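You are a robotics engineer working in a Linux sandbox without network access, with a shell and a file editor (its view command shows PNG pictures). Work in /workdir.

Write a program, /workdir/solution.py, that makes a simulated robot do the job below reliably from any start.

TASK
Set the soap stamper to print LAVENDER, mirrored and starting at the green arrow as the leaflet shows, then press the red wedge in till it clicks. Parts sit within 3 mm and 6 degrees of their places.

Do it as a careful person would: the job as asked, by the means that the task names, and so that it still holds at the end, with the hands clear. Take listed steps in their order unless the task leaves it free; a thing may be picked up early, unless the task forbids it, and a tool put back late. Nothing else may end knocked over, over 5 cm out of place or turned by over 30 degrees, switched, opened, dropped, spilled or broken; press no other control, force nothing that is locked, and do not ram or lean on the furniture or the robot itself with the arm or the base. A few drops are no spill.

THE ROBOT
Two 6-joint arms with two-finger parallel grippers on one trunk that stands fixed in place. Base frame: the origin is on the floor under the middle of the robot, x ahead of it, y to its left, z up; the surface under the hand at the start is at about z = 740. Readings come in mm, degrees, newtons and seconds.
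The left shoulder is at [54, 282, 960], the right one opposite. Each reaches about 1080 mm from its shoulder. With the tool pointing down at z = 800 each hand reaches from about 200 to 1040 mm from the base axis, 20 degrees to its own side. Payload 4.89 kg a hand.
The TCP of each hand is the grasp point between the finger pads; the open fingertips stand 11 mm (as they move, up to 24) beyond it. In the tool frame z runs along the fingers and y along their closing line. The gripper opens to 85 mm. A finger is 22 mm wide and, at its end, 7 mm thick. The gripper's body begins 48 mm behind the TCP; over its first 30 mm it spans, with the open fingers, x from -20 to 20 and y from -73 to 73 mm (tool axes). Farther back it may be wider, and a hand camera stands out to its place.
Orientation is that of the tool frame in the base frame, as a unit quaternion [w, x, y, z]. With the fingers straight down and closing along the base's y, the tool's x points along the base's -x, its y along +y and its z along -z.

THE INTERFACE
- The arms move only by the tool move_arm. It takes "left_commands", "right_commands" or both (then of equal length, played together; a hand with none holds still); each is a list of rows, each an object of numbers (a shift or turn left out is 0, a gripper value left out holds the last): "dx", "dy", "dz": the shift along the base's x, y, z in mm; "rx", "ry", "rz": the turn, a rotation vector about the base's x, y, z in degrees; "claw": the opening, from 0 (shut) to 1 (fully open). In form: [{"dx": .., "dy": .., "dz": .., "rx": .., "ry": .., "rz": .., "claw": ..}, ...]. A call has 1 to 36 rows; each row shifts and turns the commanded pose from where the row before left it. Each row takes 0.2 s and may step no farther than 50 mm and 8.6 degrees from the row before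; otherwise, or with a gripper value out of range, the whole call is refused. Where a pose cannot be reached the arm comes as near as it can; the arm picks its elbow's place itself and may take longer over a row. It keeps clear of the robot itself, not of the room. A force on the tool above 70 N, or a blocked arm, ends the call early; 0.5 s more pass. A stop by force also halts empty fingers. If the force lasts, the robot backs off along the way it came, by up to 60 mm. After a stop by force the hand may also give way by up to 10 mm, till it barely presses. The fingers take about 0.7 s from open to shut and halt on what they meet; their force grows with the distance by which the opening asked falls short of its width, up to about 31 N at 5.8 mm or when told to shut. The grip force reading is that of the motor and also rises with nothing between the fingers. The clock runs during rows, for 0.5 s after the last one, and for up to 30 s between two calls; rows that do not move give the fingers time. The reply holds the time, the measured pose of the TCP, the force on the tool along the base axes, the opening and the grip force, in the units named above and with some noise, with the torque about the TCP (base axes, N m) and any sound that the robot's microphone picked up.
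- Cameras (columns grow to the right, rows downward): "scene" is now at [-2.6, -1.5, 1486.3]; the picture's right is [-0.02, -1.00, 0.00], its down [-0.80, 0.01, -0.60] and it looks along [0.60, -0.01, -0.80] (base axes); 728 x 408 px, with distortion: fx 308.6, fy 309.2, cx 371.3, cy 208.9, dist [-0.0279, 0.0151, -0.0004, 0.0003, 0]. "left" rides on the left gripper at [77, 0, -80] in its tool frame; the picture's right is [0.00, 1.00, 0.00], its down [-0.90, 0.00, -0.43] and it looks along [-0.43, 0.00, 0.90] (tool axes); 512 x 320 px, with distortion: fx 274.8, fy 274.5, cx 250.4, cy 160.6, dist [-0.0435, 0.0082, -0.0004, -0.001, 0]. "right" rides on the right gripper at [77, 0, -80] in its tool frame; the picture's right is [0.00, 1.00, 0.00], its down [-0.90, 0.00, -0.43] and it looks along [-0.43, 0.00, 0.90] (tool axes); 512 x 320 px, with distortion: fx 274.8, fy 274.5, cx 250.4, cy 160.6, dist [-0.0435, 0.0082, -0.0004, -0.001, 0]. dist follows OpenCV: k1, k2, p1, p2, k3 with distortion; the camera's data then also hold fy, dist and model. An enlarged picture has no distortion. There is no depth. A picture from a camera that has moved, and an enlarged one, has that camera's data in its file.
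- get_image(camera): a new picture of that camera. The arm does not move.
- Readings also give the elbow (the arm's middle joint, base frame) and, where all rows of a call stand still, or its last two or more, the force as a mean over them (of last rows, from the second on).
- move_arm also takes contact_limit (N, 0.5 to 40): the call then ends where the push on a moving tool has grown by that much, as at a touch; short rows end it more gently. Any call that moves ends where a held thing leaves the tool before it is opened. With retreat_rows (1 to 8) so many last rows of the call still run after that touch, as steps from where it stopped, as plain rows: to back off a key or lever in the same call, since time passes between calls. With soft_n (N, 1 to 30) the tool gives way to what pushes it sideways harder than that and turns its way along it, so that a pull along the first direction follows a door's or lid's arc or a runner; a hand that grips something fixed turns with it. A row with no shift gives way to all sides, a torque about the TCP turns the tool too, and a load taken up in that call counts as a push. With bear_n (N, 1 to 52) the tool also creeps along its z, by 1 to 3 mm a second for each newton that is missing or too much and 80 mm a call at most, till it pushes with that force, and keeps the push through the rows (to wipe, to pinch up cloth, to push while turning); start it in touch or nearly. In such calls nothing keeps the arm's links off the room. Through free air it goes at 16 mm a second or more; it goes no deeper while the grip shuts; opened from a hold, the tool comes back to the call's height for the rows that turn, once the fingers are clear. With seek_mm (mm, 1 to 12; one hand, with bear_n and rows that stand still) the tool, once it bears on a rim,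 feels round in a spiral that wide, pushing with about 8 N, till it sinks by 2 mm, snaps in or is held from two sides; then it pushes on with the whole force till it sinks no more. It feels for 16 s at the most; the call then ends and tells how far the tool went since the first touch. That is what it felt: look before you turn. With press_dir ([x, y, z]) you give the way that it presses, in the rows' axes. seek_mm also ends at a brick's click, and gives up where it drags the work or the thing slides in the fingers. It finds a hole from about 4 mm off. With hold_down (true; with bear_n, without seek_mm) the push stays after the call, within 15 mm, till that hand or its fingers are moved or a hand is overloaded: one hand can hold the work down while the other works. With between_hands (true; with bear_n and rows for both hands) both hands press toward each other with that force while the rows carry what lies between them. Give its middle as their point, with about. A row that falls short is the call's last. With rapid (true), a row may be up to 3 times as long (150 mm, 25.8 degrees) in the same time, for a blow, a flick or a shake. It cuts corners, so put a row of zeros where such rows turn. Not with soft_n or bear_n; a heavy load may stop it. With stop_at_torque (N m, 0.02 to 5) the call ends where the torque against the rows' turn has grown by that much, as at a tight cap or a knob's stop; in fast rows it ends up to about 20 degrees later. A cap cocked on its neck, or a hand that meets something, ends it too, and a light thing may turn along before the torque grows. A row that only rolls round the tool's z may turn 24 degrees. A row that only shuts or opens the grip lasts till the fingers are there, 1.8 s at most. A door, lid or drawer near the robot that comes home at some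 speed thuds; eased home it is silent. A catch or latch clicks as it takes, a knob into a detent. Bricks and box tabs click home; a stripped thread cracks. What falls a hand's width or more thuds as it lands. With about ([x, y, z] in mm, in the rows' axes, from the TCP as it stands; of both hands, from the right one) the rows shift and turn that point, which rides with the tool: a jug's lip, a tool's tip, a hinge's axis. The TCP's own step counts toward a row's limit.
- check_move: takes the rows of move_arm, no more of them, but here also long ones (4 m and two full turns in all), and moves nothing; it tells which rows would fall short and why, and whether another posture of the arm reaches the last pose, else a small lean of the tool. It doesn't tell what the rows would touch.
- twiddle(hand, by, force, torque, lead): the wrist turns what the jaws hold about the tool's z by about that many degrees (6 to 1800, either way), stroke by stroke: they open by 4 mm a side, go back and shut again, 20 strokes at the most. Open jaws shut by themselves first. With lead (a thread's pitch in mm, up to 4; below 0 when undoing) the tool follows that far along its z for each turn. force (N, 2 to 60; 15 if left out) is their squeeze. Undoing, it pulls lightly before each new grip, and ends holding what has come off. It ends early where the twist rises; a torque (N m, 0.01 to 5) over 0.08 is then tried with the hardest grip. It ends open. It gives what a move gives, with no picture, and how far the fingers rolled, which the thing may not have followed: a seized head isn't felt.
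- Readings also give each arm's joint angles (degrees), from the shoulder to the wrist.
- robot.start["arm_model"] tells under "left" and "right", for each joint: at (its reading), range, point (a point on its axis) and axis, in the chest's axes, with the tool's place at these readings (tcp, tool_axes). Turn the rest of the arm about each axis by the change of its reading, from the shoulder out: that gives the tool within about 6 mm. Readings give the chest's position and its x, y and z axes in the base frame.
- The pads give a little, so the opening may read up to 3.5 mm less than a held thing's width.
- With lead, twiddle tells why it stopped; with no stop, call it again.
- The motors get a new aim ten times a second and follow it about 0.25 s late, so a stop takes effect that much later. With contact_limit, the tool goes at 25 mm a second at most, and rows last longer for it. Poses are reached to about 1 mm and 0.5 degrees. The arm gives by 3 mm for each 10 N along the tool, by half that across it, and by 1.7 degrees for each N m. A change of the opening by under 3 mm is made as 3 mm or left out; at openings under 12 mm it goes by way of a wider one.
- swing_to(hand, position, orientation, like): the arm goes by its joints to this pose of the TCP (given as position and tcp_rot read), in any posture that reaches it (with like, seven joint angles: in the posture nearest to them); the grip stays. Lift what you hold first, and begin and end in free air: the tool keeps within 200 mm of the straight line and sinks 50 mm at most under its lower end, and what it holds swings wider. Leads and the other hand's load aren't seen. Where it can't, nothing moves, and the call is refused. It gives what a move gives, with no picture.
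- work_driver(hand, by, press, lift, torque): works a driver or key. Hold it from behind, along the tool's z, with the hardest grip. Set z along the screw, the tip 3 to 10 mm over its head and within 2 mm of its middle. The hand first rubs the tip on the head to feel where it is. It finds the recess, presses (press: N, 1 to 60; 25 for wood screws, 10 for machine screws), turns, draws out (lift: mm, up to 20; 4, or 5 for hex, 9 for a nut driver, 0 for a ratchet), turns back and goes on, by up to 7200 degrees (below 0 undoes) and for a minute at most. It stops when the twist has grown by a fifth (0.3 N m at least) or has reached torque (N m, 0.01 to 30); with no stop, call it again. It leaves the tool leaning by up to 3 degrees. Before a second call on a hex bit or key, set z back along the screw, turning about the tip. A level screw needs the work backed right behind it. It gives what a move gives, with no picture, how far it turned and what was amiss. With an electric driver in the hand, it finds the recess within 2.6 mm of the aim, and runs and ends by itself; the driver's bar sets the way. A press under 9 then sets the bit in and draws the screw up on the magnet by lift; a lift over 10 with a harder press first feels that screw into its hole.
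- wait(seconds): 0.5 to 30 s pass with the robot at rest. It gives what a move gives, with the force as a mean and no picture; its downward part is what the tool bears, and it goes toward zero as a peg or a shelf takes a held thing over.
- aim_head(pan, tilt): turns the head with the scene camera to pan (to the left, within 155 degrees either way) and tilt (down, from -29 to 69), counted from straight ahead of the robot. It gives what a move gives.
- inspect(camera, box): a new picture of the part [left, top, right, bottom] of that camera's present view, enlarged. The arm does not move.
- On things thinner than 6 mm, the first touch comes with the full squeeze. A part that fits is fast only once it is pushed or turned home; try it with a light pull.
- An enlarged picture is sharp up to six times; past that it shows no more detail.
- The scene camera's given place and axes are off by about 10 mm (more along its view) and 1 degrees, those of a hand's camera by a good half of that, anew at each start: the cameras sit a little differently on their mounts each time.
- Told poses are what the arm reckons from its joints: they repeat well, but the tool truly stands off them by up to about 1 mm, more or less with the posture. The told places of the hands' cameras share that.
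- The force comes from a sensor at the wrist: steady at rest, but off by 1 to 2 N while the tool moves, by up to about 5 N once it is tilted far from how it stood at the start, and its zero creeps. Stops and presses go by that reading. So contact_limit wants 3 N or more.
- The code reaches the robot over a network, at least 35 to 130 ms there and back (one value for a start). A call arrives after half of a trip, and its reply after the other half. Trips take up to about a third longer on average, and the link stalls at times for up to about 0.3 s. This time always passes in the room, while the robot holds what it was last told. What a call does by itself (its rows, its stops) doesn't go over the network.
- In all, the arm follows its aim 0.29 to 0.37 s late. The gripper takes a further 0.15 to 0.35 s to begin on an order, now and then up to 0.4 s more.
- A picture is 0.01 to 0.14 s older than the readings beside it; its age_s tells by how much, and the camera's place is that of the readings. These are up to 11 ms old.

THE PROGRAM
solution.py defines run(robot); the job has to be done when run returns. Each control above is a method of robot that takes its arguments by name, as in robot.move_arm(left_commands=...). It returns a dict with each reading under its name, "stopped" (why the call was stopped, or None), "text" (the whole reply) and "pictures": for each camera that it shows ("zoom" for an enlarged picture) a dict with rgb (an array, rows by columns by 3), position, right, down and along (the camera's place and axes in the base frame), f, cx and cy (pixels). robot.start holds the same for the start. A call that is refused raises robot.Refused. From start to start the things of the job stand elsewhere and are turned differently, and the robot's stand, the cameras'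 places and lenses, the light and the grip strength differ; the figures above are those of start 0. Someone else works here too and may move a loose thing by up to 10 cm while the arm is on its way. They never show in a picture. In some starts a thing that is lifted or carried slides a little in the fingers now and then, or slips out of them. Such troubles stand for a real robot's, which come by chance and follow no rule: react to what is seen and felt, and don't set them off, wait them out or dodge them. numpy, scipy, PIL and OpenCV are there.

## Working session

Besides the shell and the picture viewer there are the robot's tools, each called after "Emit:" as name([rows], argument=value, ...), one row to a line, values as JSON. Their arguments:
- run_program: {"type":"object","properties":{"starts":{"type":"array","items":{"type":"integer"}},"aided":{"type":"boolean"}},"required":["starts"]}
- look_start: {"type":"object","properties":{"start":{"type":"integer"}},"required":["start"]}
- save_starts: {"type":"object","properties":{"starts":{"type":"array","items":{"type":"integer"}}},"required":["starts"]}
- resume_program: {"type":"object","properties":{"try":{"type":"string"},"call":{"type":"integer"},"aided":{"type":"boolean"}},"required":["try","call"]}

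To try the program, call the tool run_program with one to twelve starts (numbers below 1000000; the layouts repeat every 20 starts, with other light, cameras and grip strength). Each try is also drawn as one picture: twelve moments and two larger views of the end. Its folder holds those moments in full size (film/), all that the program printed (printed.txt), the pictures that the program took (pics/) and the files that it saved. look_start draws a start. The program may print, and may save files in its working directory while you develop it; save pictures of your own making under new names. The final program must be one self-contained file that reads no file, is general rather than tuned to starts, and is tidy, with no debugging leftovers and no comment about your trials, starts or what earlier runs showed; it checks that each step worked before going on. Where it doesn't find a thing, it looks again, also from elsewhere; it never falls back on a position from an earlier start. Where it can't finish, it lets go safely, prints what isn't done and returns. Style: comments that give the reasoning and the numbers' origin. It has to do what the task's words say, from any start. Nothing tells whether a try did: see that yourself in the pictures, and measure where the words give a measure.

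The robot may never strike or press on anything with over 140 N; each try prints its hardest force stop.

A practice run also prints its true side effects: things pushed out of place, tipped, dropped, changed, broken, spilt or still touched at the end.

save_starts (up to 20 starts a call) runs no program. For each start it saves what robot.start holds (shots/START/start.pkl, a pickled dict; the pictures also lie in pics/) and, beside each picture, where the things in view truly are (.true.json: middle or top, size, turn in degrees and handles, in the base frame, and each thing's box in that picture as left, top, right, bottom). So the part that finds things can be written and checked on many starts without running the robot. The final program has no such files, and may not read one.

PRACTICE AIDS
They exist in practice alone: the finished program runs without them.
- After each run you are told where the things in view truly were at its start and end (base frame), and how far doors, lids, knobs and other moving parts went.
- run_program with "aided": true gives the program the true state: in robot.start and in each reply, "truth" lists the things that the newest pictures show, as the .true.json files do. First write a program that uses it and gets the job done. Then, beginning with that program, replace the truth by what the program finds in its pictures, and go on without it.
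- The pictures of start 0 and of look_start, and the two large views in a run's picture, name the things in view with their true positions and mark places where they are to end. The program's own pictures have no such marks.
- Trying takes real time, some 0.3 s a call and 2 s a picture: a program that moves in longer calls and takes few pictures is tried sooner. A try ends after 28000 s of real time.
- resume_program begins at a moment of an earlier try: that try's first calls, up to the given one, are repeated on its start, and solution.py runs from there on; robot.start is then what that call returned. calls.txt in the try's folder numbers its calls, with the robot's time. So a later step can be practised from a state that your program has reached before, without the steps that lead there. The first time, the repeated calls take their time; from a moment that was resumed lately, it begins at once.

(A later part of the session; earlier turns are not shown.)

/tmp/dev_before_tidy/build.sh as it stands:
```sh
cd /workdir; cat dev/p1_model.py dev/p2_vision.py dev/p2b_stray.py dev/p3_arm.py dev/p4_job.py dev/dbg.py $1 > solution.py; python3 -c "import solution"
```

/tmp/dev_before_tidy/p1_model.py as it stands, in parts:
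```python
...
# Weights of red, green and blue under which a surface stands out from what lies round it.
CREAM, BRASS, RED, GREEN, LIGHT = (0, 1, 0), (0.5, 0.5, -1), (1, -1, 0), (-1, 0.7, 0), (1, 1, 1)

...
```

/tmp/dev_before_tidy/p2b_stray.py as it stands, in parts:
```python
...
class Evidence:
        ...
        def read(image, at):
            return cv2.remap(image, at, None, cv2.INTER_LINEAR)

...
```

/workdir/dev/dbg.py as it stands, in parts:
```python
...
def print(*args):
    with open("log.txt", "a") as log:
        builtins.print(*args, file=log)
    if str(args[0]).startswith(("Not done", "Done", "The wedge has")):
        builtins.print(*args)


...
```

```bash
cd /workdir && sed -n 900,1250p solution.py
```

```text
    def set_opening(self, opening):
        self.holding = False
        self.play([{"claw": opening / FULL_OPENING}])

    def grip(self, least, most):
        """Shut the fingers on something whose width lies in that range."""
        before = self.width
        self.set_opening(0)
        width = self.width
        if not least - 3.5 < width < most + 1.5:    # the pads give by up to 3.5 mm
            self.set_opening(before)
            raise Trouble(f"the fingers shut to {width} mm, which isn't the block's width")
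        self.holding = True

    def rise_to(self, z):
        if self.position[2] < z - 1:
            self.go(at_height(self.pose, z), step=10)

    def travel(self, goal, opening=None):
        """Go to a pose by way of the safe height, and feel the way down from there."""
        self.rise_to(self.safe_z)
        self.go(at_height(goal, max(goal[2, 3], self.safe_z)), opening=opening)
        if goal[2, 3] < self.safe_z:
            self.go(goal, step=5, limit=TOUCH)

    def park(self):
        """Wait high up and to the side, where the other arm doesn't work."""
        home = tool((480, 400 * self.outward, TABLE_Z + 220), 0)
        if norm(self.position - home[:3, 3]) > 10:
            self.travel(home, opening=FULL_OPENING)

    def view_pose(self, point, yaw, lean, distance):
        """The tool pose from which the camera looks at point from that distance."""
        turned = tool((0, 0, 0), yaw, lean)
        pose = tool(point - apply(turned @ MOUNT @ self.fix, (0, 0, distance)), yaw, lean)
        inward = np.r_[self.first_axis - pose[:2, 3], 0] / norm(self.first_axis - pose[:2, 3])
        for _ in range(40):         # a view from a little aside will do
            if self.reach_left(pose) < 10:
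                pose = frame(*5 * inward) @ pose
        return at_height(pose, max(pose[2, 3], self.safe_z))

    def view(self, point, half, distance, lean=STEEP_LEAN, yaw=None):
        """Go and look at the square of that half size round point."""
        yaw = self.easy_yaw(point) if yaw is None else yaw
        self.travel(self.view_pose(point, yaw, lean, distance), opening=FULL_OPENING)
        return self.look(square(point, half))

    def look(self, points):
        """A picture from the hand's camera, enlarged to these points as far as it stays sharp."""
        size = np.array(self.camera["rgb"].shape[1::-1])
        pixels = Picture(self.camera).project(points, self.pose @ MOUNT @ self.fix).clip(0, size)
        half = size / 2 * np.clip((np.ptp(pixels, axis=0) / size).max(), 1 / 5, 1)      # sharp up to 6 times
        middle = ((pixels.min(0) + pixels.max(0)) / 2).clip(half, size - half)
        box = [int(round(v)) for v in (*middle - half, *middle + half)]
        reply = self.robot.inspect(camera=self.side, box=box)
        # The fingers with their links, and the palm, each with a small margin.
        gap = self.width / 2
        blinds = [Box(self.pose, (-13, gap - 1, -60), (13, gap + 14, TIP + 2)),
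                  Box(self.pose, (-13, -gap - 14, -60), (13, -gap + 1, TIP + 2)),
                  Box(self.pose, (-22, gap, -60), (22, 75, -8)), Box(self.pose, (-22, -75, -60), (22, -gap, -8))]
        picture = Picture(reply["pictures"]["zoom"], self.fix, blinds)
        self.trust_camera(picture)
        return picture

    def calibrate(self, letters):
        """Find the camera's error and the table's height from more views of these letters. Gives the pictures.

        The told mount is off by many mm, and the channel leaves a block less than one.
        """
        places = np.array([(*pose[:2, 3], self.table + POCKET_Z + GLYPH_Z) for _, pose in letters])
        middle = (places.min(0) + places.max(0)) / 2
        # Turns show the camera's offset from the tool's axis, leans its height, shifts its angles.
        pictures = []
        for turn, lean, distance, aside in ((70, 0, 170, (35, 0)), (140, 15, 240, (0, 40)), (-70, 20, 170, (-35, 0)),
                                            (-140, 0, 220, (0, -40)), (0, 25, 170, (0, 0))):
            self.travel(self.view_pose(middle + (*aside, 0), self.easy_yaw(middle) + turn, lean, distance))
            pictures.append(self.look(square(middle, CASE[1])))
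        # The letters are found more exactly once the camera is roughly right, hence two rounds.
        for slack in (ANY_LEVEL, STANDING):
            views = []
            for picture in pictures:
                for letter, pose in find_letters(picture, middle, 75, self.table + POCKET_Z, slack):
                    seen = apply(pose, (0, 0, GLYPH_Z))
                    i = norm((places - seen)[:, :2], axis=1).argmin()
                    if letters[i][0] == letter:
                        views.append((picture, i, picture.project(seen)))
            if len(views) < 14:         # about half of the 5 x 5 or 5 x 6 that there are to be seen
                raise Trouble("the letters aren't where they were")
            fix, height, miss = solve_camera(views, places)
            if miss > 0.9:              # pixels: several times what finding a letter is good to
                raise Trouble("the views of the case don't agree")
            self.fix, self.table = fix, height - GLYPH_Z - POCKET_Z
            for picture in pictures:
                picture.pose = picture.told @ self.fix
        return pictures[::-1]           # the steepest first


# ------------------------------------------------------------------ the job

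# The fingers are 22 mm wide and a block only 15, so they take it off centre, toward the open
# end of the line: their edge then stays 3 mm short of the neighbour.
GRIP_SHIFT = 6.5
GRIP_OPENING = 34.0         # 7 mm of air beside the block, and more to the next row of the case
ENTRY_GAP = 2.2             # a letter goes down this far from its neighbour, then slides up to it
MOST_PRESS = 40.0           # push fits take up to 30 N
MOST_STEPS = 80             # the job has 10 steps; the rest is for what goes wrong
MOST_IN_VAIN = 6            # steps in a row that may fail for another reason than a slip
AROUND = 140.0              # half size of a search: a thing is moved by up to 100 mm, or rolls about as far
# To stand up a lying block, the tool swings from the first lean to the second. It ends with
# the camera on the low side, so that lean is the smaller one.
TURN_LEANS = (55.0, -35.0)


class Block:
    """A letter or the wedge. While it is ready, it stands at pose, where its arm can grip it."""

    def __init__(self, kind, pose, arm, ready=True):
        self.kind, self.pose, self.arm, self.ready = kind, pose, arm, ready
        self.place = None       # its pose in the stamper's frame, once it is set

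    @property
    def middle(self):
        return middle_of(self.kind, self.pose)

    def stands_at(self, pose):
        """N and the wedge are the same when turned by half, so they keep the way round that they had."""
        if self.kind in ("N", WEDGE) and pose[:3, 0] @ self.pose[:3, 0] < 0:
            pose = pose @ frame(yaw=180)
        self.pose, self.ready = pose, True


def grip_pose(block, flipped):
    """The tool's pose on a standing block. The camera is on the open side of the line unless flipped."""
    return block @ tool((-GRIP_SHIFT, 0, GRIP_Z + TIP), 180 * flipped)


def lowest_tips(grip, width, opening, solids):
    """How far down the fingertips can go at this upright grip, and then shut from opening to width."""
    def highest(half_x, inner, outer):
        strip = grid(half_x, (outer - inner) / 2, 1)
        points = np.concatenate([apply(grip @ frame(y=side * (inner + outer) / 2), strip) for side in (1, -1)])
        return max(solid.top_under(points).max() for solid in solids)

    # The margins are about 2 mm. From 32 mm over their tips, the fingers' links stand out by 35 mm.
    return max(highest(FINGER[0] + 1.5, width / 2 + 2, opening / 2 + FINGER[1] + 2) + 2,
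               highest(20, width / 2 + 2, opening / 2 + 35) - 30)


def attempt(step, *arguments):
    """Run a step. Gives the trouble that it met, or None."""
    try:
        step(*arguments)
    except Trouble as trouble:
        print("Trouble:", trouble)
        return trouble
    return None


class Job:
    def __init__(self, robot):
        self.robot = robot
        self.arms = [Arm(robot, "left"), Arm(robot, "right")]
        self.stamper = None     # its pose as last seen
        self.line = []          # the blocks that are set, from the arrow on
        self.stock = []         # the others
        self.locked = False     # the wedge has clicked
        self.checked = False    # and a last look has shown every block in its place

    def take_turn(self, arm):
        """Both arms work at the stamper, so one moves at a time and the other waits aside."""
        for other in self.arms:
            if other is not arm:
                other.park()

    def next_kind(self):
        return LINE[len(self.line)] if len(self.line) < len(LINE) else None

    def line_layout(self):
        return [(block.kind, block.place) for block in self.line]

    def block_boxes(self, but=None):
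        """The blocks whose places are known."""
        return ([box_of(b.kind, b.pose, 1.5) for b in self.stock if b.ready and b is not but]
                + [box_of(b.kind, self.stamper @ b.place, 0.5) for b in self.line])

    def solids(self, block):
        """All that the fingers could meet round a block."""
        return [Box.around(frame(z=block.arm.table), 2000, 2000, -1, 0), *stamper_solids(self.stamper),
                *(Box.around(arm.case, *CASE[:2], 0, CASE[2]) for arm in self.arms), *self.block_boxes(but=block)]

    # ---- finding things

    def head_pictures(self):
        """The first picture, then new ones with the arms out of the way and the head turned."""
        yield Picture(self.robot.start["pictures"]["scene"])
        for pan in (0, 15, -15):
            for arm in self.arms:
                arm.park()
            self.robot.aim_head(pan=pan, tilt=52)       # down at the middle of the reach
            yield Picture(self.robot.get_image(camera="scene")["pictures"]["scene"])

    def survey(self):
        """Find both cases and the stamper: roughly with the head's camera, exactly with the hands'."""
        ahead = (600, 0)            # the middle of what both arms reach
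        for picture in self.head_pictures():
            cases = find_cases(picture, ahead, 520)
            for rough in find_frames(picture, ahead, 400, TABLE_Z + FLOOR_Z)[:2]:
                middle = rough[:3, 3]
                for arm in self.arms[::-1]:
                    # A case stands beside the stamper; what lies far behind them is the leaflet.
                    beside = [place for place in cases
                              if 80 < (place[1] - middle[1]) * arm.outward < 450 and place[0] < middle[0] + 150]
                    for place in sorted(beside, key=lambda place: norm(place - middle))[:2]:
                        if arm.case is None:
                            attempt(self.read_case, arm, place)
                if all(arm.case is not None for arm in self.arms):
                    attempt(self.find_stamper, self.arms[0], middle)
                if self.stamper is not None:
                    return
        raise Trouble("the stamper and both type cases weren't found")

    def read_case(self, arm, guess):
        """Calibrate the arm's camera on the letters of the case near guess, and add its blocks to the stock."""
        self.take_turn(arm)
        middle = np.r_[guess[:2], arm.table + POCKET_Z + GLYPH_Z]
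        letters = find_letters(arm.view(middle, 130, 300), middle, 170, arm.table + POCKET_Z, ANY_LEVEL)
        # The case's letters are the largest group within one case's span.
        letters = max(([other for other in letters if norm(other[1][:3, 3] - pose[:3, 3]) < 2 * CASE[1]]
                       for _, pose in letters), key=len, default=[])
        if len(letters) < 3:
            raise Trouble(f"there are no letters at {middle.round()}")
        middle = np.mean([pose[:3, 3] for _, pose in letters], axis=0)
        pictures = arm.calibrate(letters)
        found = find_standing(pictures, middle, 80, [arm.table + POCKET_Z])
        usual = next((pose for kind, pose in found if kind not in ("N", WEDGE)), None)
        if usual is None:
            raise Trouble("the letters can't be read")
        blocks = [Block(kind, usual, arm) for kind, _ in found]     # all stand the same way round
        for block, (_, pose) in zip(blocks, found):
            block.stands_at(pose)
        places = apply(inv(usual), [block.pose[:3, 3] for block in blocks])
        arm.case = at_height(usual @ frame(*(places.min(0) + places.max(0)) / 2), arm.table)
        self.stock += blocks
        print(f"The {arm.side} case holds", *(block.kind for block in blocks))

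    def find_stamper(self, arm, guess):
        """Find the stamper round guess: from high up, then from close by. If need be, from other sides too."""
        self.take_turn(arm)
        floor_z = arm.table + FLOOR_Z
        middle = np.r_[guess[:2], floor_z]
        for turn in (0, 60, -60):
            yaw = arm.easy_yaw(middle) + turn
            for rough in find_frames(arm.view(middle, 200, 350, 0, yaw), middle, 220, floor_z)[:2]:
                if norm(rough[:3, 3] - middle) > 150:       # it is moved by 100 mm at the most
                    continue
                picture = arm.view(rough[:3, 3], 105, 220, yaw=yaw)
                for closer in find_frames(picture, rough[:3, 3], 100, floor_z)[:1]:
                    for way in (closer, closer @ frame(yaw=180)):
                        pose = fit_stamper(picture, way, self.line_layout()) if shows_marks(picture, way) else None
                        if pose is not None:
                            self.stamper = pose
                            return
        raise Trouble("the stamper isn't to be seen")

    def see_stamper(self, arm, blinds=()):
        """Measure the stamper from where the hand is now. Gives the picture, or None if it isn't there."""
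        picture = arm.look(Box.around(self.stamper, RIM[0] + 5, BASE[1], MARK_Z, GLYPH_Z).corners())
        picture.blinds += blinds
        pose = fit_stamper(picture, self.stamper, self.line_layout())
        if pose is None:
            return None
        self.stamper = pose
        return picture

    def see_held(self, block, held):
        """The block's pose in the tool's frame. If that can't be made out, it stays held, and touch will tell."""
        arm = block.arm
        picture = arm.look(box_of(block.kind, arm.pose @ held, 8).corners())
        picture.blinds = [box_of(other.kind, self.stamper @ other.place, 1.5) for other in self.line]
        pose = fit_held(picture, block.kind, arm.pose @ held)
        return held if pose is None else inv(arm.pose) @ pose

    # ---- setting a block

    def entry(self):
        """Where the next block enters the channel, in the stamper's frame."""
        edge = self.line[-1].place[0, 3] - BLOCK[0] / 2 if self.line else CHANNEL[0]
        if self.next_kind() == WEDGE:
            return frame((edge - CHANNEL[0]) / 2)       # the middle of the gap that is left
        return frame(edge - ENTRY_GAP - BLOCK[0] / 2)

    def pick(self, block, flipped):
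        """Grip a standing block and lift it. Gives its pose in the tool's frame."""
        arm, kind = block.arm, block.kind
        over = frame(z=top_of(kind) - GRIP_Z + 5)       # fingertips 5 mm over the block's top
        arm.travel(over @ grip_pose(block.pose, flipped), opening=GRIP_OPENING)
        picture = arm.look(box_of(kind, block.pose, 12).corners())
        pose = block.pose
        if kind != WEDGE:
            score, letter, read = read_letter(picture, [pose @ frame(yaw=turn) for turn in (-6, 0, 6)], 6)
            pose = read if score > GOOD_MATCH and letter == kind else pose
        pose = fit_block(picture, kind, pose, alone=True)
        if pose is None:
            raise Trouble(f"{kind} isn't where it was")
        block.pose, grip = pose, grip_pose(pose, flipped)
        arm.settle(over @ grip, grip[:3, 1])
        if arm.shift((0, 0, grip[2, 3] - arm.position[2]), 3, TOUCH):
            raise Trouble(f"the fingers met something on their way down to {kind}")
        pose = fit_block(arm.look(box_of(kind, pose, 12).corners()), kind, pose, alone=True)
        held = inv(arm.pose) @ (block.pose if pose is None else pose)
        arm.grip(BLOCK[1] - 1, BLOCK[1])
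        arm.shift((0, 0, 9), 3)         # slowly out of the pocket, which is 5 mm deep
        arm.rise_to(arm.safe_z)
        return self.see_held(block, held)

    def bring(self, block, held, flipped):
        """Carry the block to the stamper, and measure that. Gives the block's pose in the tool's frame."""
        arm = block.arm
        # The block hides what lies beyond it, so a camera on the open side goes past the entry to see the line.
        for past, higher in ((0, 0), (-25, 40)) if flipped else ((45, 0), (70, 40)):
            arm.go(self.stamper @ self.entry() @ frame(past, 0, CLEAR_Z - FLOOR_Z + higher) @ inv(held), step=25)
            held = self.see_held(block, held)
            if self.see_stamper(arm, [box_of(block.kind, arm.pose @ held, 2)]):
                return held
        raise Trouble("the stamper isn't where it was")

    def insert(self, block, held):
        """Seat the block in the channel, slide it up to its neighbour and let go."""
        arm, kind = block.arm, block.kind

        def foot():
            return (inv(self.stamper) @ arm.pose @ held)[:3, 3]

        arm.go(self.stamper @ self.entry() @ frame(z=CLEAR_Z - FLOOR_Z) @ inv(held))
        if arm.shift((0, 0, RIM_Z + 3 - foot()[2]), 3, TOUCH):
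            raise Trouble(f"{kind} met something over the channel")
        held = self.see_held(block, held)           # a last look, 3 mm over the rim
        if apply(inv(held), [(-FINGER[0], 0, TIP), (FINGER[0], 0, TIP)])[:, 2].min() < RIM_Z + 0.5:
            raise Trouble(f"{kind} sits so deep in the fingers that they would meet the rim")
        arm.settle(self.stamper @ self.entry() @ frame(z=RIM_Z + 3) @ inv(held), self.stamper[:3, 1])
        touched = arm.shift((0, 0, -foot()[2] - 6), 1, TOUCH)       # aimed 6 mm too deep: the floor stops it
        # A block that is caught on the rim stays 8 mm up. The wedge stays 2 to 3 mm up until it is pressed.
        seated = 6 if kind == WEDGE else 3.5
        if foot()[2] > seated:
            held = self.see_held(block, held)       # it may only have slid in the fingers
        if not touched or foot()[2] > seated:
            raise Trouble(f"{kind} didn't reach the channel's floor")
        if kind != WEDGE:
            # Just off the floor, and a little too far: the arm gives, and the line ends up tight.
            arm.shift((0, 0, 0.7))
```

```bash
cd /workdir && sed -n 1250,1571p solution.py
```

```text
            arm.shift((0, 0, 0.7))
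            arm.shift((slot_x(len(self.line)) + 1.2 - foot()[0]) * self.stamper[:3, 0], 0.5, TOUCH)
        block.pose = self.stamper @ frame(foot()[0])
        arm.set_opening(BLOCK[1] + 10)
        arm.shift((0, 0, 20))

    def check_line(self, arm, new=None):
        """Measure the line from above. The new block joins it if it is seen in its place.

        Gives the blocks of the line that two views don't show in their places.
        """
        expected = [(block, block.place) for block in self.line]
        if new is not None:
            expected.append((new, self.entry() @ frame(ENTRY_GAP * (new.kind != WEDGE))))
        yaw = yaw_of(self.stamper)
        yaw += 180 * round(wrap(arm.easy_yaw(self.stamper[:3, 3]) - yaw) / 180)
        seen = None
        for lean, distance in ((STEEP_LEAN, 200), (0, 240)):
            arm.travel(arm.view_pose(apply(self.stamper, (0, 0, RIM_Z)), yaw, lean, distance), opening=FULL_OPENING)
            picture = self.see_stamper(arm, [box_of(new.kind, self.stamper @ expected[-1][1], 2)] if new else [])
            if picture is None:
                continue
            seen = seen or set()
            for block, place in expected:
                pose = fit_block(picture, block.kind, self.stamper @ place)
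                if pose is None:
                    continue
                # Up to 3 mm along the line are closed up by the next block. Across it, the channel
                # leaves a seated block 0.4 mm and 3 degrees of play; the rest is for measuring.
                found = inv(self.stamper) @ pose
                if abs(found[0, 3] - place[0, 3]) < 3 and abs(found[1, 3]) < 1.5 and abs(yaw_of(found)) < 4.5:
                    block.place = found
                    seen.add(block)
            if len(seen) == len(expected):
                break
        if seen is None:
            raise Trouble("the stamper isn't where it was")
        if new in seen:
            self.stock.remove(new)
            self.line.append(new)
            print(f"{new.kind} is set")
        return [block for block in self.line if block not in seen]

    def trim_line(self, arm):
        """After a mishap, count the blocks at the line's open end as lost if they are out of place."""
        unseen = self.check_line(arm)
        while self.line and self.line[-1] in unseen:
            block = self.line.pop()
            block.pose = self.stamper @ block.place
            self.stock.append(block)

    def set_block(self, block):
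        arm = block.arm
        self.take_turn(arm)
        block.ready, arm.heard = False, ""
        # Of the two ways to grip it, take the one that keeps the wrist's last joint further from its stop.
        places = (block.pose, self.stamper)
        flipped = max((False, True), key=lambda way: min(arm.roll_left(grip_pose(pose, way)) for pose in places))
        held = self.pick(block, flipped)
        held = self.bring(block, held, flipped)
        self.insert(block, held)
        self.check_line(arm, block)
        if block not in self.line:
            raise Trouble(f"{block.kind} isn't in its place")

    def press_wedge(self):
        """Press on the wedge with shut fingertips, 1 mm (about 2.4 N) at a time, till it clicks."""
        wedge = self.line[-1]
        arm = wedge.arm
        self.take_turn(arm)
        flipped = max((False, True), key=lambda way: arm.roll_left(grip_pose(self.stamper, way)))

        def over(height):
            """Off centre, like the grip, to stay clear of the last letter, which stands higher."""
            return self.stamper @ tool((wedge.place[0, 3] - GRIP_SHIFT, 0, WEDGE_SIZE[2] + TIP + height), 180 * flipped)

        def clicked():
            return "snap" in arm.heard or "click" in arm.heard

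        arm.travel(over(35), opening=FULL_OPENING)
        if not self.see_stamper(arm):
            self.find_stamper(arm, self.stamper[:3, 3])
            arm.travel(over(35))
        arm.set_opening(0)
        arm.go(over(12), step=5, limit=TOUCH)
        idle = arm.force[2]
        on_wedge = arm.shift((0, 0, -17), 1, TOUCH) and abs(arm.position[2] - over(0)[2, 3]) < 8
        for _ in range(24):         # enough for MOST_PRESS and the wedge's way
            if not on_wedge or clicked() or arm.force[2] - idle > MOST_PRESS:
                break
            arm.play([row((0, 0, -1)), row(), row()])       # rows at rest give a steady force
        self.locked = clicked()
        arm.shift((0, 0, 30))
        if not self.locked:
            self.trim_line(arm)
            raise Trouble("the wedge didn't click")

    # ---- getting back a block that fell or was moved

    @staticmethod
    def walk_round(arm, point, half):
        """Pictures of the square round point from three sides."""
        centre = np.r_[min(point[0], arm.case[0, 3] + 40), point[1:]]      # keep off the leaflet behind the cases
        pictures = []
        for turn in (120, 0, -120):
            arm.travel(arm.view_pose(centre, arm.easy_yaw(centre) + turn, 0, 300), opening=FULL_OPENING)
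            pictures.append(arm.look(square(point, half)))
        return pictures

    def restock(self, arm, pictures, middle, half):
        """Give each block that is seen standing outside the line to the nearest one of its kind in the stock."""
        found = (find_standing(pictures, middle, half, arm.table + np.array([POCKET_Z, 0, CASE[2]]))
                 + find_standing(pictures, self.stamper[:3, 3], RIM[0], [self.stamper[2, 3]]))
        found = [(kind, pose) for kind, pose in found
                 if all(norm((pose - self.stamper @ block.place)[:2, 3]) > BLOCK[0] / 2 for block in self.line)]
        pairs = [(norm(pose[:3, 3] - block.pose[:3, 3]), i, block)
                 for i, (kind, pose) in enumerate(found) for block in self.stock if block.kind == kind]
        taken = set()
        for _, i, block in sorted(pairs, key=lambda pair: pair[:2]):
            if not taken & {i, block}:
                taken |= {i, block}
                before = block.pose
                block.stands_at(found[i][1])
                if block.kind not in LINE:      # a spare letter stays in its pocket, so it shows how its case moved
                    block.arm.case = block.pose @ inv(before) @ block.arm.case
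        self.stock += [Block(kind, pose, arm) for i, (kind, pose) in enumerate(found) if i not in taken]

    def search(self, block):
        """Find a block, however it lies: round its last place, or else along the way that it was carried."""
        arm, kind = block.arm, block.kind

        def on_table(point):
            return np.r_[point[:2], arm.table + CASE[2]], AROUND

        # Brass on brass shows only from close by, so the channel is gone over in three parts.
        areas = [on_table(block.middle), *((apply(self.stamper, (x, 0, RIM_Z)), 35) for x in (0, -50, 50)),
                 on_table(arm.case[:3, 3]), on_table(self.stamper[:3, 3]), on_table(self.bench(block))]
        for middle, size in areas:
            for half in (size, 25):     # the second round is a close look at the best guess
                pictures = self.walk_round(arm, middle, half)
                self.restock(arm, pictures, middle, half)
                if block.ready:
                    return
                views = [Evidence(picture, kind, self.stamper, self.block_boxes()) for picture in pictures]
                pose, score = find_stray(views, kind, middle, half, self.solids(block))
                middle = middle_of(kind, pose)
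            if score > GOOD_STRAY:
                block.pose = pose
                return
        raise Trouble(f"{kind} isn't to be found")

    def bench(self, block):
        """A free spot of the table in front of the arm's case, with room for the hand to lean."""
        arm, solids = block.arm, self.solids(block)
        spots = [arm.case[:3, 3] + (x, y * arm.outward, 0) for x, y in ((-150, 70), (-240, 70), (-230, -80))]
        return min(spots, key=lambda spot: max(solid.top_under(spot + grid(70, 70, 5)).max() for solid in solids))

    @staticmethod
    def lower(block):
        """Set the held block down under the hand: briskly till the fingertips are 30 mm up, then slowly."""
        arm = block.arm
        tips = apply(arm.pose, (0, 0, TIP))
        if not arm.shift((0, 0, min(0, arm.table + 30 - tips[2])), 3, TOUCH):
            arm.shift((0, 0, -32), 1, TOUCH)
        block.pose = frame(*tips[:2], arm.table, yaw_of(block.pose))
        arm.set_opening(arm.width + 20)
        arm.shift(-35 * arm.pose[:3, 2])

    def put_on_bench(self, block, turn=0.0):
        """Set the held block down on the free spot, turned by that much, or as far as the wrist can."""
        arm = block.arm
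        goal = tool((*self.bench(block)[:2], arm.safe_z), arm.split(arm.pose)[5] + turn)
        while arm.roll_left(goal) < 8:
            goal = goal @ frame(yaw=5)
        arm.travel(goal)
        self.lower(block)

    def plan_grip(self, block):
        """The upright grip that gets deepest on a block that lies anyhow: tool pose and opening."""
        arm, size, middle = block.arm, size_of(block.kind), block.middle
        solids = self.solids(block)
        top = middle[2] + (abs(block.pose[2, :3]) * size / 2).max()
        plans = []
        for axis, air, aside in itertools.product(range(3), (8, 4), (0, 4, -4, 8, -8, 12, -12)):
            x, y, slope = block.pose[:3, axis]
            if abs(slope) > 0.75:       # these faces look more up and down than sideways
                continue
            width = abs(np.array([x, y, 0]) @ block.pose[:3, :3]) @ size / np.hypot(x, y)
            yaw = np.degrees(np.arctan2(-x, y))
            grip = tool(middle, yaw + 180 * round(wrap(arm.easy_yaw(middle) - yaw) / 180)) @ frame(aside)
            tips = max(middle[2] - 6, lowest_tips(grip, width, width + 2 * air, solids))
            # Depth counts most; then square faces, the middle of the block and air beside it.
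            worth = min(top - tips, 11) - 12 * abs(slope) - 0.3 * abs(aside) + 0.3 * air
            plans.append((worth, at_height(grip, tips + TIP), width + 2 * air))
        return max(plans, key=lambda plan: plan[0])[1:]

    @staticmethod
    def rising_side(block):
        """The level direction on a lying block that a quarter turn has to bring uppermost."""
        axes = block.pose[:3, :3].T
        if abs(axes[2, 2]) < 0.7:
            side = axes[2]
        else:       # on its head it needs two turns, and any side will do
            side = min((*axes[:2], *-axes[:2]), key=lambda axis: axis[1] * block.arm.outward)
        return side * (1, 1, 0) / norm(side[:2])

    def move_to_bench(self, block):
        """Take a block as it lies and lay it on the free spot, with its face toward the table's middle."""
        arm = block.arm
        grip, opening = self.plan_grip(block)
        arm.travel(frame(z=22) @ grip, opening=opening)
        if arm.shift((0, 0, grip[2, 3] - arm.position[2]), 1.5, TOUCH):
            arm.shift((0, 0, 1.5))      # just off what was touched; that may be deep enough
        arm.grip(WEDGE_SIZE[0], GLYPH_Z + 4)
        arm.shift((0, 0, 12), 3)
        x, y, _ = self.rising_side(block)
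        upright = block.pose[2, 2] > 0.7
        self.put_on_bench(block, 0 if upright else -90 * arm.outward - np.degrees(np.arctan2(y, x)))

    def turn_up(self, block):
        """Give a block that lies flat on the free spot a quarter turn about the fingers' closing line."""
        arm, size, side = block.arm, size_of(block.kind), self.rising_side(block)
        length, width = (abs(way @ block.pose[:3, :3]) @ size for way in (side, np.cross(side, (0, 0, 1))))
        # At either lean, the fingertips' lower corner has to stay 2.5 mm over the table.
        first, second = (FINGER[0] * abs(np.sin(np.radians(lean))) + 2.5 for lean in TURN_LEANS)
        tips = block.middle + max(0, second - length / 2) * side
        tips[2] = max(tips[2], arm.table + first)
        yaw = np.degrees(np.arctan2(side[1], side[0]))
        grip, turned = (tool(tips, yaw, lean) @ frame(z=-TIP) for lean in TURN_LEANS)
        arm.travel(grip @ frame(z=-35), opening=width + 20)
        if arm.shift(grip[:3, 3] - arm.position, 2, TOUCH):
            raise Trouble(f"the fingers met something on their way to {block.kind}")
        arm.grip(width - 1, width + 1)
        arm.shift((0, 0, 35), 5)        # more than the block's longest side
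        arm.go(frame(z=35) @ turned)
        self.lower(block)

    def recover(self, block):
        """Get a block that isn't ready to stand where it can be gripped, unless it is in the line after all."""
        if block.arm.holding:
            self.put_on_bench(block)
        arm = block.arm = min(self.arms, key=lambda arm: norm(arm.case[:3, 3] - block.middle))
        self.find_stamper(arm, self.stamper[:3, 3])
        self.check_line(arm, block if block.kind == self.next_kind() else None)
        if block in self.line:
            return
        for _ in range(6):          # on its head, it is moved, turned, turned again and seen standing; two to spare
            self.search(block)
            if block.ready:
                tips = lowest_tips(grip_pose(block.pose, False), BLOCK[1], GRIP_OPENING, self.solids(block))
                if tips <= block.pose[2, 3] + GRIP_Z:
                    self.trim_line(arm)
                    return
                block.ready = False     # it stands, but too close to something for the usual grip
            flat = abs(block.pose[2, :3]).max() > 0.95 and block.pose[2, 2] < 0.7
            if (flat and norm((block.middle - self.bench(block))[:2]) < 40
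                    and self.rising_side(block)[1] * arm.outward < -0.8):
                self.turn_up(block)
            else:
                self.move_to_bench(block)
        raise Trouble(f"{block.kind} won't stand")

    # ---- the whole

    def next_block(self):
        """A lost block comes first, since it may lie in the way; then the next one of the line."""
        # A block may have been found anew, and then it isn't missed any more.
        needed, ready = LINE[len(self.line):], [block.kind for block in self.stock if block.ready]
        self.stock = [b for b in self.stock if b.ready or ready.count(b.kind) < needed.count(b.kind)]
        blocks = [b for b in self.stock if not b.ready] + [b for b in self.stock if b.kind == needed[0]]
        if blocks:
            return blocks[0]
        # It has never been seen, so it is searched for at the case that had fewer blocks.
        arm = min(self.arms, key=lambda arm: sum(block.arm is arm for block in self.stock + self.line))
        self.stock.append(Block(needed[0], arm.case, arm, ready=False))
        return self.stock[-1]

    def advance(self):
        """Do what is next: get back a lost block, set the next one, or lock the line."""
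        if self.next_kind() is None:
            self.press_wedge()
            return
        block = self.next_block()
        try:
            (self.set_block if block.ready else self.recover)(block)
        except Dropped:
            block.pose = frame(*block.arm.position[:2], block.arm.table, yaw_of(block.pose))
            raise

    def work(self):
        """Find the things, set and lock the line, and take a last look at it."""
        self.survey()
        in_vain = 0
        for _ in range(MOST_STEPS):
            trouble = attempt(self.advance)
            in_vain = 0 if trouble is None or isinstance(trouble, Dropped) else in_vain + 1
            if self.locked or in_vain == MOST_IN_VAIN:
                break
        if self.locked:
            self.checked = not self.check_line(self.line[-1].arm)

    def finish(self):
        """Put down what is still held, take the hands away and tell how the job stands."""
        for block in self.stock:
            if block.arm.holding and not block.ready:
                attempt(self.put_on_bench, block)
        for arm in self.arms:
            attempt(arm.park)
        if self.next_kind():
            print("Not done: still to be set are", *LINE[len(self.line):])
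        elif not self.locked:
            print("Not done: the wedge isn't pressed home")
        elif not self.checked:
            print("The wedge has clicked, but a last look didn't show all blocks in their places")
        else:
            print(f"Done: the line reads {WORD}, and the wedge has clicked")


def run(robot):
    job = Job(robot)
    attempt(job.work)
    job.finish()
```

```bash
cd /workdir && cat dev/build.sh && python3 - <<'E'
import ast,re,collections
src=open('solution.py').read()
t=ast.parse(src)
defs=set()
for n in ast.walk(t):
    if isinstance(n,(ast.FunctionDef,ast.ClassDef)): defs.add(n.name)
for n in t.body:
    if isinstance(n,ast.Assign):
        for x in ast.walk(n.targets[0]):
            if isinstance(x,ast.Name): defs.add(x.id)
    if isinstance(n,(ast.Import,ast.ImportFrom)):
        for a in n.names: defs.add(a.asname or a.name)
uses=collections.Counter()
for n in ast.walk(t):
    if isinstance(n,ast.Name) and isinstance(n.ctx,ast.Load): uses[n.id]+=1
    if isinstance(n,ast.Attribute) and isinstance(n.ctx,ast.Load): uses[n.attr]+=1
print([d for d in defs if not uses[d]])
attrs={n.attr for n in ast.walk(t) if isinstance(n,ast.Attribute) and isinstance(n.ctx,ast.Store)}
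print([a for a in attrs if not uses[a]])
for f in ast.walk(t):
    if isinstance(f,ast.FunctionDef):
        st={n.id for n in ast.walk(f) if isinstance(n,ast.Name) and isinstance(n.ctx,ast.Store)}|{a.arg for a in f.args.args}
        ld={n.id for n in ast.walk(f) if isinstance(n,ast.Name) and isinstance(n.ctx,ast.Load)}
        u=st-ld-{'_','self'}
        if u: print(f.name,u)
E
tail -n 3 dev/p2_vision.py | cat -A | tail -n 3; head -n 3 dev/p2b_stray.py
```

```text
cd /workdir; cat dev/p1_model.py dev/p2_vision.py dev/p2b_stray.py dev/p3_arm.py dev/p4_job.py "$@" > solution.py; python3 -c "import solution"
['run', '__init__', 'LIGHT']
[]
                    found.append((kind, second))$
    return found$
$
# ------------------------------------------------------------------ a block that lies anyhow

class Shape:
```

```bash
cd /workdir && echo "" >> dev/p2_vision.py && python3 - <<'E'
p='dev/p1_model.py'
s=open(p).read()
old="CREAM, BRASS, RED, GREEN, LIGHT = (0, 1, 0), (0.5, 0.5, -1), (1, -1, 0), (-1, 0.7, 0), (1, 1, 1)"
assert old in s
s=s.replace(old,"CREAM, BRASS, RED, GREEN = (0, 1, 0), (0.5, 0.5, -1), (1, -1, 0), (-1, 0.7, 0)")
open(p,'w').write(s)
E
grep -n LIGHT dev/*.py | head; sh dev/build.sh; grep -n -B4 "a block that lies anyhow$" solution.py | head; cp solution.py /tmp/solution_tidy1.py
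```

```text
580-                    found.append((kind, second))
581-    return found
582-
583-
584:# ------------------------------------------------------------------ a block that lies anyhow
```

Emit:
run_program(starts=[220,227,244,218,208,210,251])

```text
start 220: the program ran to its end; ended at 540 s after 276 calls; force stops 0; side effects: none; picture: runs/023_start220/film.png
truly, at the start (base frame, mm): stamper block middle [525.0, -19.0, 763.0], turned 88.0 degrees; letter l block middle [539.0, 150.0, 761.0], turned -80.0 degrees; letter a block middle [576.0, 238.0, 761.0], turned -80.0 degrees; letter v block middle [546.0, -159.0, 761.0], turned -92.0 degrees; letter e block middle [525.0, 229.0, 761.0], turned -80.0 degrees; letter n block middle [598.0, -161.0, 761.0], turned -92.0 degrees; letter d block middle [583.0, 199.0, 761.0], turned -80.0 degrees; letter e block middle [590.0, 159.0, 761.0], turned -80.0 degrees; letter r block middle [595.0, -241.0, 761.0], turned -92.0 degrees; red wedge middle [543.0, -239.0, 759.0], turned -92.0 degrees; letter y block middle [545.0, -199.0, 761.0], turned -92.0 degrees; letter p block middle [597.0, -201.0, 761.0], turned -92.0 degrees; right type case middle [571.0, -200.0, 746.0], turned -92.0 degrees; left type case middle [558.0, 194.0, 746.0], turned -80.0 degrees; letter f block middle [532.0, 189.0, 761.0], turned -80.0 degrees; stamp leaflet middle [809.0, -19.0, 873.0], turned -103.0 degrees
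truly, at the end (base frame, mm): stamper block middle [525.0, -19.0, 763.0], turned 88.0 degrees; letter l block middle [527.0, 41.0, 789.0], turned 88.0 degrees; letter a block middle [526.0, 26.0, 789.0], turned 88.0 degrees; letter v block middle [525.0, 11.0, 789.0], turned 88.0 degrees; letter e block middle [525.0, -4.0, 789.0], turned 88.0 degrees; letter n block middle [525.0, -19.0, 789.0], turned 88.0 degrees; letter d block middle [524.0, -34.0, 789.0], turned 88.0 degrees; letter e block middle [524.0, -49.0, 789.0], turned 88.0 degrees; letter r block middle [523.0, -64.0, 789.0], turned 88.0 degrees; red wedge middle [523.0, -80.0, 788.0], turned 89.0 degrees; letter y block middle [545.0, -199.0, 761.0], turned -92.0 degrees; letter f block middle [532.0, 189.0, 761.0], turned -80.0 degrees; letter p block middle [597.0, -201.0, 761.0], turned -92.0 degrees; left type case middle [558.0, 194.0, 746.0], turned -80.0 degrees; right type case middle [571.0, -200.0, 746.0], turned -92.0 degrees
The right case holds V Y P R N wedge
The left case holds A F D E L E
L is set
A is set
V is set
E is set
N is set
D is set
E is set
R is set
wedge is set
Done: the line reads LAVENDER, and the wedge has clicked

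start 227: the program ran to its end; ended at 486 s after 280 calls; force stops 0; side effects: none; picture: runs/023_start227/film.png
truly, at the start (base frame, mm): stamper block middle [565.0, -36.0, 763.0], turned -164.0 degrees; letter l block middle [529.0, 103.0, 761.0], turned -95.0 degrees; letter a block middle [588.0, 178.0, 761.0], turned -95.0 degrees; letter v block middle [536.0, -215.0, 761.0], turned -90.0 degrees; letter e block middle [537.0, 183.0, 761.0], turned -95.0 degrees; letter n block middle [588.0, -215.0, 761.0], turned -90.0 degrees; letter d block middle [585.0, 138.0, 761.0], turned -95.0 degrees; letter e block middle [581.0, 99.0, 761.0], turned -95.0 degrees; letter r block middle [588.0, -295.0, 761.0], turned -90.0 degrees; red wedge middle [536.0, -295.0, 759.0], turned -90.0 degrees; letter p block middle [588.0, -255.0, 761.0], turned -90.0 degrees; letter y block middle [536.0, -255.0, 761.0], turned -90.0 degrees; right type case middle [562.0, -255.0, 746.0], turned -90.0 degrees; letter f block middle [533.0, 143.0, 761.0], turned -95.0 degrees; left type case middle [559.0, 141.0, 746.0], turned -95.0 degrees; stamp leaflet middle [782.0, -62.0, 873.0], turned -88.0 degrees
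truly, at the end (base frame, mm): stamper block middle [565.0, -36.0, 763.0], turned -164.0 degrees; letter l block middle [507.0, -53.0, 789.0], turned -164.0 degrees; letter a block middle [521.0, -49.0, 789.0], turned -164.0 degrees; letter v block middle [535.0, -44.0, 789.0], turned -164.0 degrees; letter e block middle [550.0, -40.0, 789.0], turned -164.0 degrees; letter n block middle [564.0, -36.0, 789.0], turned -164.0 degrees; letter d block middle [579.0, -32.0, 789.0], turned -164.0 degrees; letter e block middle [593.0, -28.0, 789.0], turned -164.0 degrees; letter r block middle [607.0, -23.0, 789.0], turned -164.0 degrees; red wedge middle [623.0, -19.0, 788.0], turned -164.0 degrees; letter y block middle [536.0, -255.0, 761.0], turned -90.0 degrees; letter p block middle [588.0, -255.0, 761.0], turned -90.0 degrees; right type case middle [562.0, -255.0, 746.0], turned -90.0 degrees; letter f block middle [533.0, 143.0, 761.0], turned -95.0 degrees; left type case middle [559.0, 141.0, 746.0], turned -95.0 degrees
The right case holds V R Y P N wedge
The left case holds E E A F D L
L is set
A is set
V is set
E is set
N is set
D is set
E is set
R is set
wedge is set
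Done: the line reads LAVENDER, and the wedge has clicked

start 244: the program ran to its end; ended at 499 s after 278 calls; force stops 0; side effects: none; picture: runs/023_start244/film.png
truly, at the start (base frame, mm): stamper block middle [595.0, -106.0, 763.0], turned -85.0 degrees; letter l block middle [588.0, 51.0, 761.0], turned -77.0 degrees; letter a block middle [621.0, 141.0, 761.0], turned -77.0 degrees; letter v block middle [599.0, -256.0, 761.0], turned -92.0 degrees; letter e block middle [570.0, 129.0, 761.0], turned -77.0 degrees; letter n block middle [650.0, -258.0, 761.0], turned -92.0 degrees; letter d block middle [630.0, 102.0, 761.0], turned -77.0 degrees; letter e block middle [639.0, 63.0, 761.0], turned -77.0 degrees; letter r block middle [648.0, -338.0, 761.0], turned -92.0 degrees; red wedge middle [596.0, -336.0, 759.0], turned -92.0 degrees; letter y block middle [597.0, -296.0, 761.0], turned -92.0 degrees; letter p block middle [649.0, -298.0, 761.0], turned -92.0 degrees; letter f block middle [579.0, 90.0, 761.0], turned -77.0 degrees; right type case middle [623.0, -297.0, 746.0], turned -92.0 degrees; left type case middle [604.0, 96.0, 746.0], turned -77.0 degrees; stamp leaflet middle [838.0, -82.0, 873.0], turned -87.0 degrees
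truly, at the end (base frame, mm): stamper block middle [595.0, -106.0, 763.0], turned -85.0 degrees; letter l block middle [600.0, -166.0, 789.0], turned -85.0 degrees; letter a block middle [598.0, -151.0, 789.0], turned -85.0 degrees; letter v block middle [597.0, -136.0, 789.0], turned -85.0 degrees; letter e block middle [592.0, -76.0, 789.0], turned -85.0 degrees; letter n block middle [595.0, -106.0, 789.0], turned -85.0 degrees; letter d block middle [593.0, -91.0, 789.0], turned -85.0 degrees; letter e block middle [596.0, -121.0, 789.0], turned -85.0 degrees; letter r block middle [591.0, -62.0, 789.0], turned -85.0 degrees; red wedge middle [590.0, -46.0, 788.0], turned -85.0 degrees; letter y block middle [597.0, -296.0, 761.0], turned -92.0 degrees; right type case middle [623.0, -297.0, 746.0], turned -92.0 degrees; letter p block middle [649.0, -298.0, 761.0], turned -92.0 degrees; letter f block middle [579.0, 90.0, 761.0], turned -77.0 degrees; left type case middle [604.0, 96.0, 746.0], turned -77.0 degrees
The right case holds P N Y V R wedge
The left case holds D F E A L E
L is set
A is set
V is set
E is set
N is set
D is set
E is set
R is set
wedge is set
Done: the line reads LAVENDER, and the wedge has clicked

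start 218: the program ran to its end; ended at 590 s after 304 calls; force stops 0; side effects: none; picture: runs/023_start218/film.png
truly, at the start (base frame, mm): stamper block middle [583.0, 43.0, 763.0], turned -165.0 degrees; letter l block middle [595.0, 205.0, 761.0], turned -96.0 degrees; letter a block middle [655.0, 279.0, 761.0], turned -96.0 degrees; letter v block middle [585.0, -120.0, 761.0], turned -84.0 degrees; letter e block middle [603.0, 284.0, 761.0], turned -96.0 degrees; letter n block middle [637.0, -114.0, 761.0], turned -84.0 degrees; letter d block middle [651.0, 239.0, 761.0], turned -96.0 degrees; letter e block middle [647.0, 199.0, 761.0], turned -96.0 degrees; letter r block middle [645.0, -194.0, 761.0], turned -84.0 degrees; red wedge middle [593.0, -199.0, 759.0], turned -84.0 degrees; letter y block middle [589.0, -159.0, 761.0], turned -84.0 degrees; letter p block middle [641.0, -154.0, 761.0], turned -84.0 degrees; right type case middle [615.0, -157.0, 746.0], turned -84.0 degrees; letter f block middle [599.0, 244.0, 761.0], turned -96.0 degrees; left type case middle [625.0, 242.0, 746.0], turned -96.0 degrees; stamp leaflet middle [842.0, 89.0, 873.0], turned -88.0 degrees
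truly, at the end (base frame, mm): stamper block middle [583.0, 42.0, 763.0], turned -165.0 degrees; letter l block middle [525.0, 26.0, 789.0], turned -165.0 degrees; letter a block middle [539.0, 31.0, 789.0], turned -165.0 degrees; letter v block middle [554.0, 35.0, 789.0], turned -165.0 degrees; letter e block middle [612.0, 51.0, 789.0], turned -165.0 degrees; letter n block middle [583.0, 43.0, 789.0], turned -165.0 degrees; letter d block middle [597.0, 46.0, 789.0], turned -165.0 degrees; letter e block middle [568.0, 39.0, 789.0], turned -165.0 degrees; letter r block middle [626.0, 54.0, 789.0], turned -165.0 degrees; red wedge middle [641.0, 58.0, 788.0], turned -166.0 degrees; letter f block middle [599.0, 244.0, 761.0], turned -96.0 degrees; left type case middle [625.0, 242.0, 746.0], turned -96.0 degrees; letter y block middle [589.0, -159.0, 761.0], turned -84.0 degrees; right type case middle [615.0, -157.0, 746.0], turned -84.0 degrees; letter p block middle [641.0, -154.0, 761.0], turned -84.0 degrees
The right case holds R P N Y V wedge
The left case holds D E A L E F
L is set
A is set
V is set
Trouble: the block slipped out of the left hand
E is set
N is set
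D is set
E is set
R is set
wedge is set
Done: the line reads LAVENDER, and the wedge has clicked

start 208: the program ran to its end; ended at 500 s after 277 calls; force stops 0; side effects: none; picture: runs/023_start208/film.png
truly, at the start (base frame, mm): stamper block middle [578.0, -28.0, 763.0], turned 155.0 degrees; letter l block middle [534.0, 153.0, 761.0], turned -93.0 degrees; letter a block middle [590.0, 230.0, 761.0], turned -93.0 degrees; letter v block middle [542.0, -162.0, 761.0], turned -86.0 degrees; letter e block middle [538.0, 233.0, 761.0], turned -93.0 degrees; letter n block middle [594.0, -158.0, 761.0], turned -86.0 degrees; letter d block middle [588.0, 190.0, 761.0], turned -93.0 degrees; letter e block middle [586.0, 150.0, 761.0], turned -93.0 degrees; letter r block middle [600.0, -238.0, 761.0], turned -86.0 degrees; red wedge middle [548.0, -242.0, 759.0], turned -86.0 degrees; letter f block middle [536.0, 193.0, 761.0], turned -93.0 degrees; letter p block middle [597.0, -198.0, 761.0], turned -86.0 degrees; left type case middle [562.0, 191.0, 746.0], turned -93.0 degrees; letter y block middle [545.0, -202.0, 761.0], turned -86.0 degrees; stamp leaflet middle [811.0, 73.0, 873.0], turned -88.0 degrees; right type case middle [571.0, -200.0, 746.0], turned -86.0 degrees
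truly, at the end (base frame, mm): stamper block middle [578.0, -28.0, 763.0], turned 155.0 degrees; letter l block middle [523.0, -2.0, 789.0], turned 155.0 degrees; letter a block middle [537.0, -9.0, 789.0], turned 155.0 degrees; letter v block middle [550.0, -15.0, 789.0], turned 155.0 degrees; letter e block middle [564.0, -21.0, 789.0], turned 155.0 degrees; letter n block middle [578.0, -27.0, 789.0], turned 155.0 degrees; letter d block middle [591.0, -34.0, 789.0], turned 155.0 degrees; letter e block middle [605.0, -40.0, 789.0], turned 155.0 degrees; letter r block middle [619.0, -46.0, 789.0], turned 155.0 degrees; red wedge middle [633.0, -53.0, 788.0], turned 156.0 degrees; letter y block middle [545.0, -202.0, 761.0], turned -86.0 degrees; letter f block middle [536.0, 193.0, 761.0], turned -93.0 degrees; right type case middle [571.0, -200.0, 746.0], turned -86.0 degrees; left type case middle [562.0, 191.0, 746.0], turned -93.0 degrees; letter p block middle [597.0, -198.0, 761.0], turned -86.0 degrees
The right case holds P Y N R V wedge
The left case holds D F A E L E
L is set
A is set
V is set
E is set
N is set
D is set
E is set
R is set
wedge is set
Done: the line reads LAVENDER, and the wedge has clicked

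start 210: the program ran to its end; ended at 501 s after 278 calls; force stops 0; side effects: none; picture: runs/023_start210/film.png
truly, at the start (base frame, mm): stamper block middle [553.0, -1.0, 763.0], turned 179.0 degrees; letter l block middle [539.0, 162.0, 761.0], turned -91.0 degrees; letter a block middle [593.0, 241.0, 761.0], turned -91.0 degrees; letter v block middle [536.0, -165.0, 761.0], turned -90.0 degrees; letter e block middle [541.0, 242.0, 761.0], turned -91.0 degrees; letter n block middle [588.0, -165.0, 761.0], turned -90.0 degrees; letter d block middle [592.0, 201.0, 761.0], turned -91.0 degrees; letter e block middle [591.0, 161.0, 761.0], turned -91.0 degrees; letter r block middle [588.0, -245.0, 761.0], turned -90.0 degrees; red wedge middle [536.0, -245.0, 759.0], turned -90.0 degrees; letter y block middle [536.0, -205.0, 761.0], turned -90.0 degrees; letter p block middle [588.0, -205.0, 761.0], turned -90.0 degrees; right type case middle [562.0, -205.0, 746.0], turned -90.0 degrees; letter f block middle [540.0, 202.0, 761.0], turned -91.0 degrees; left type case middle [566.0, 201.0, 746.0], turned -91.0 degrees; stamp leaflet middle [807.0, 15.0, 873.0], turned -83.0 degrees
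truly, at the end (base frame, mm): stamper block middle [553.0, -1.0, 763.0], turned 179.0 degrees; letter l block middle [493.0, 0.0, 789.0], turned 179.0 degrees; letter a block middle [508.0, 0.0, 789.0], turned 179.0 degrees; letter v block middle [523.0, 0.0, 789.0], turned 179.0 degrees; letter e block middle [583.0, -2.0, 789.0], turned 179.0 degrees; letter n block middle [553.0, -1.0, 789.0], turned 179.0 degrees; letter d block middle [568.0, -1.0, 789.0], turned 179.0 degrees; letter e block middle [538.0, -1.0, 789.0], turned 179.0 degrees; letter r block middle [598.0, -2.0, 789.0], turned 179.0 degrees; red wedge middle [613.0, -2.0, 788.0], turned 178.0 degrees; letter y block middle [536.0, -205.0, 761.0], turned -90.0 degrees; letter f block middle [540.0, 202.0, 761.0], turned -91.0 degrees; letter p block middle [588.0, -205.0, 761.0], turned -90.0 degrees; right type case middle [562.0, -205.0, 746.0], turned -90.0 degrees; left type case middle [566.0, 201.0, 746.0], turned -91.0 degrees
The right case holds N V Y R P wedge
The left case holds F L E A D E
L is set
A is set
V is set
E is set
N is set
D is set
E is set
R is set
wedge is set
Done: the line reads LAVENDER, and the wedge has clicked

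start 251: the program ran to its end; ended at 528 s after 282 calls; force stops 0; side effects: none; picture: runs/023_start251/film.png
truly, at the start (base frame, mm): stamper block middle [586.0, -24.0, 763.0], turned 31.0 degrees; letter l block middle [592.0, 158.0, 761.0], turned -92.0 degrees; letter a block middle [646.0, 236.0, 761.0], turned -92.0 degrees; letter v block middle [578.0, -167.0, 761.0], turned -88.0 degrees; letter e block middle [594.0, 238.0, 761.0], turned -92.0 degrees; letter n block middle [630.0, -165.0, 761.0], turned -88.0 degrees; letter d block middle [645.0, 196.0, 761.0], turned -92.0 degrees; letter e block middle [644.0, 156.0, 761.0], turned -92.0 degrees; letter r block middle [633.0, -245.0, 761.0], turned -88.0 degrees; red wedge middle [581.0, -247.0, 759.0], turned -88.0 degrees; letter p block middle [632.0, -205.0, 761.0], turned -88.0 degrees; letter y block middle [580.0, -207.0, 761.0], turned -88.0 degrees; right type case middle [606.0, -206.0, 746.0], turned -88.0 degrees; letter f block middle [593.0, 198.0, 761.0], turned -92.0 degrees; left type case middle [619.0, 197.0, 746.0], turned -92.0 degrees; stamp leaflet middle [845.0, -88.0, 873.0], turned -88.0 degrees
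truly, at the end (base frame, mm): stamper block middle [586.0, -24.0, 763.0], turned 31.0 degrees; letter l block middle [638.0, 7.0, 789.0], turned 31.0 degrees; letter a block middle [625.0, -1.0, 789.0], turned 31.0 degrees; letter v block middle [612.0, -8.0, 789.0], turned 31.0 degrees; letter e block middle [599.0, -16.0, 789.0], turned 31.0 degrees; letter n block middle [586.0, -24.0, 789.0], turned 31.0 degrees; letter d block middle [573.0, -32.0, 789.0], turned 31.0 degrees; letter e block middle [561.0, -40.0, 789.0], turned 31.0 degrees; letter r block middle [548.0, -48.0, 789.0], turned 31.0 degrees; red wedge middle [534.0, -55.0, 788.0], turned 32.0 degrees; letter y block middle [580.0, -207.0, 761.0], turned -88.0 degrees; letter f block middle [593.0, 198.0, 761.0], turned -92.0 degrees; right type case middle [606.0, -206.0, 746.0], turned -88.0 degrees; letter p block middle [632.0, -205.0, 761.0], turned -88.0 degrees; left type case middle [619.0, 197.0, 746.0], turned -92.0 degrees
The right case holds V P Y N R wedge
The left case holds D A F L E E
L is set
A is set
V is set
E is set
N is set
D is set
E is set
R is set
wedge is set
Done: the line reads LAVENDER, and the wedge has clicked
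```

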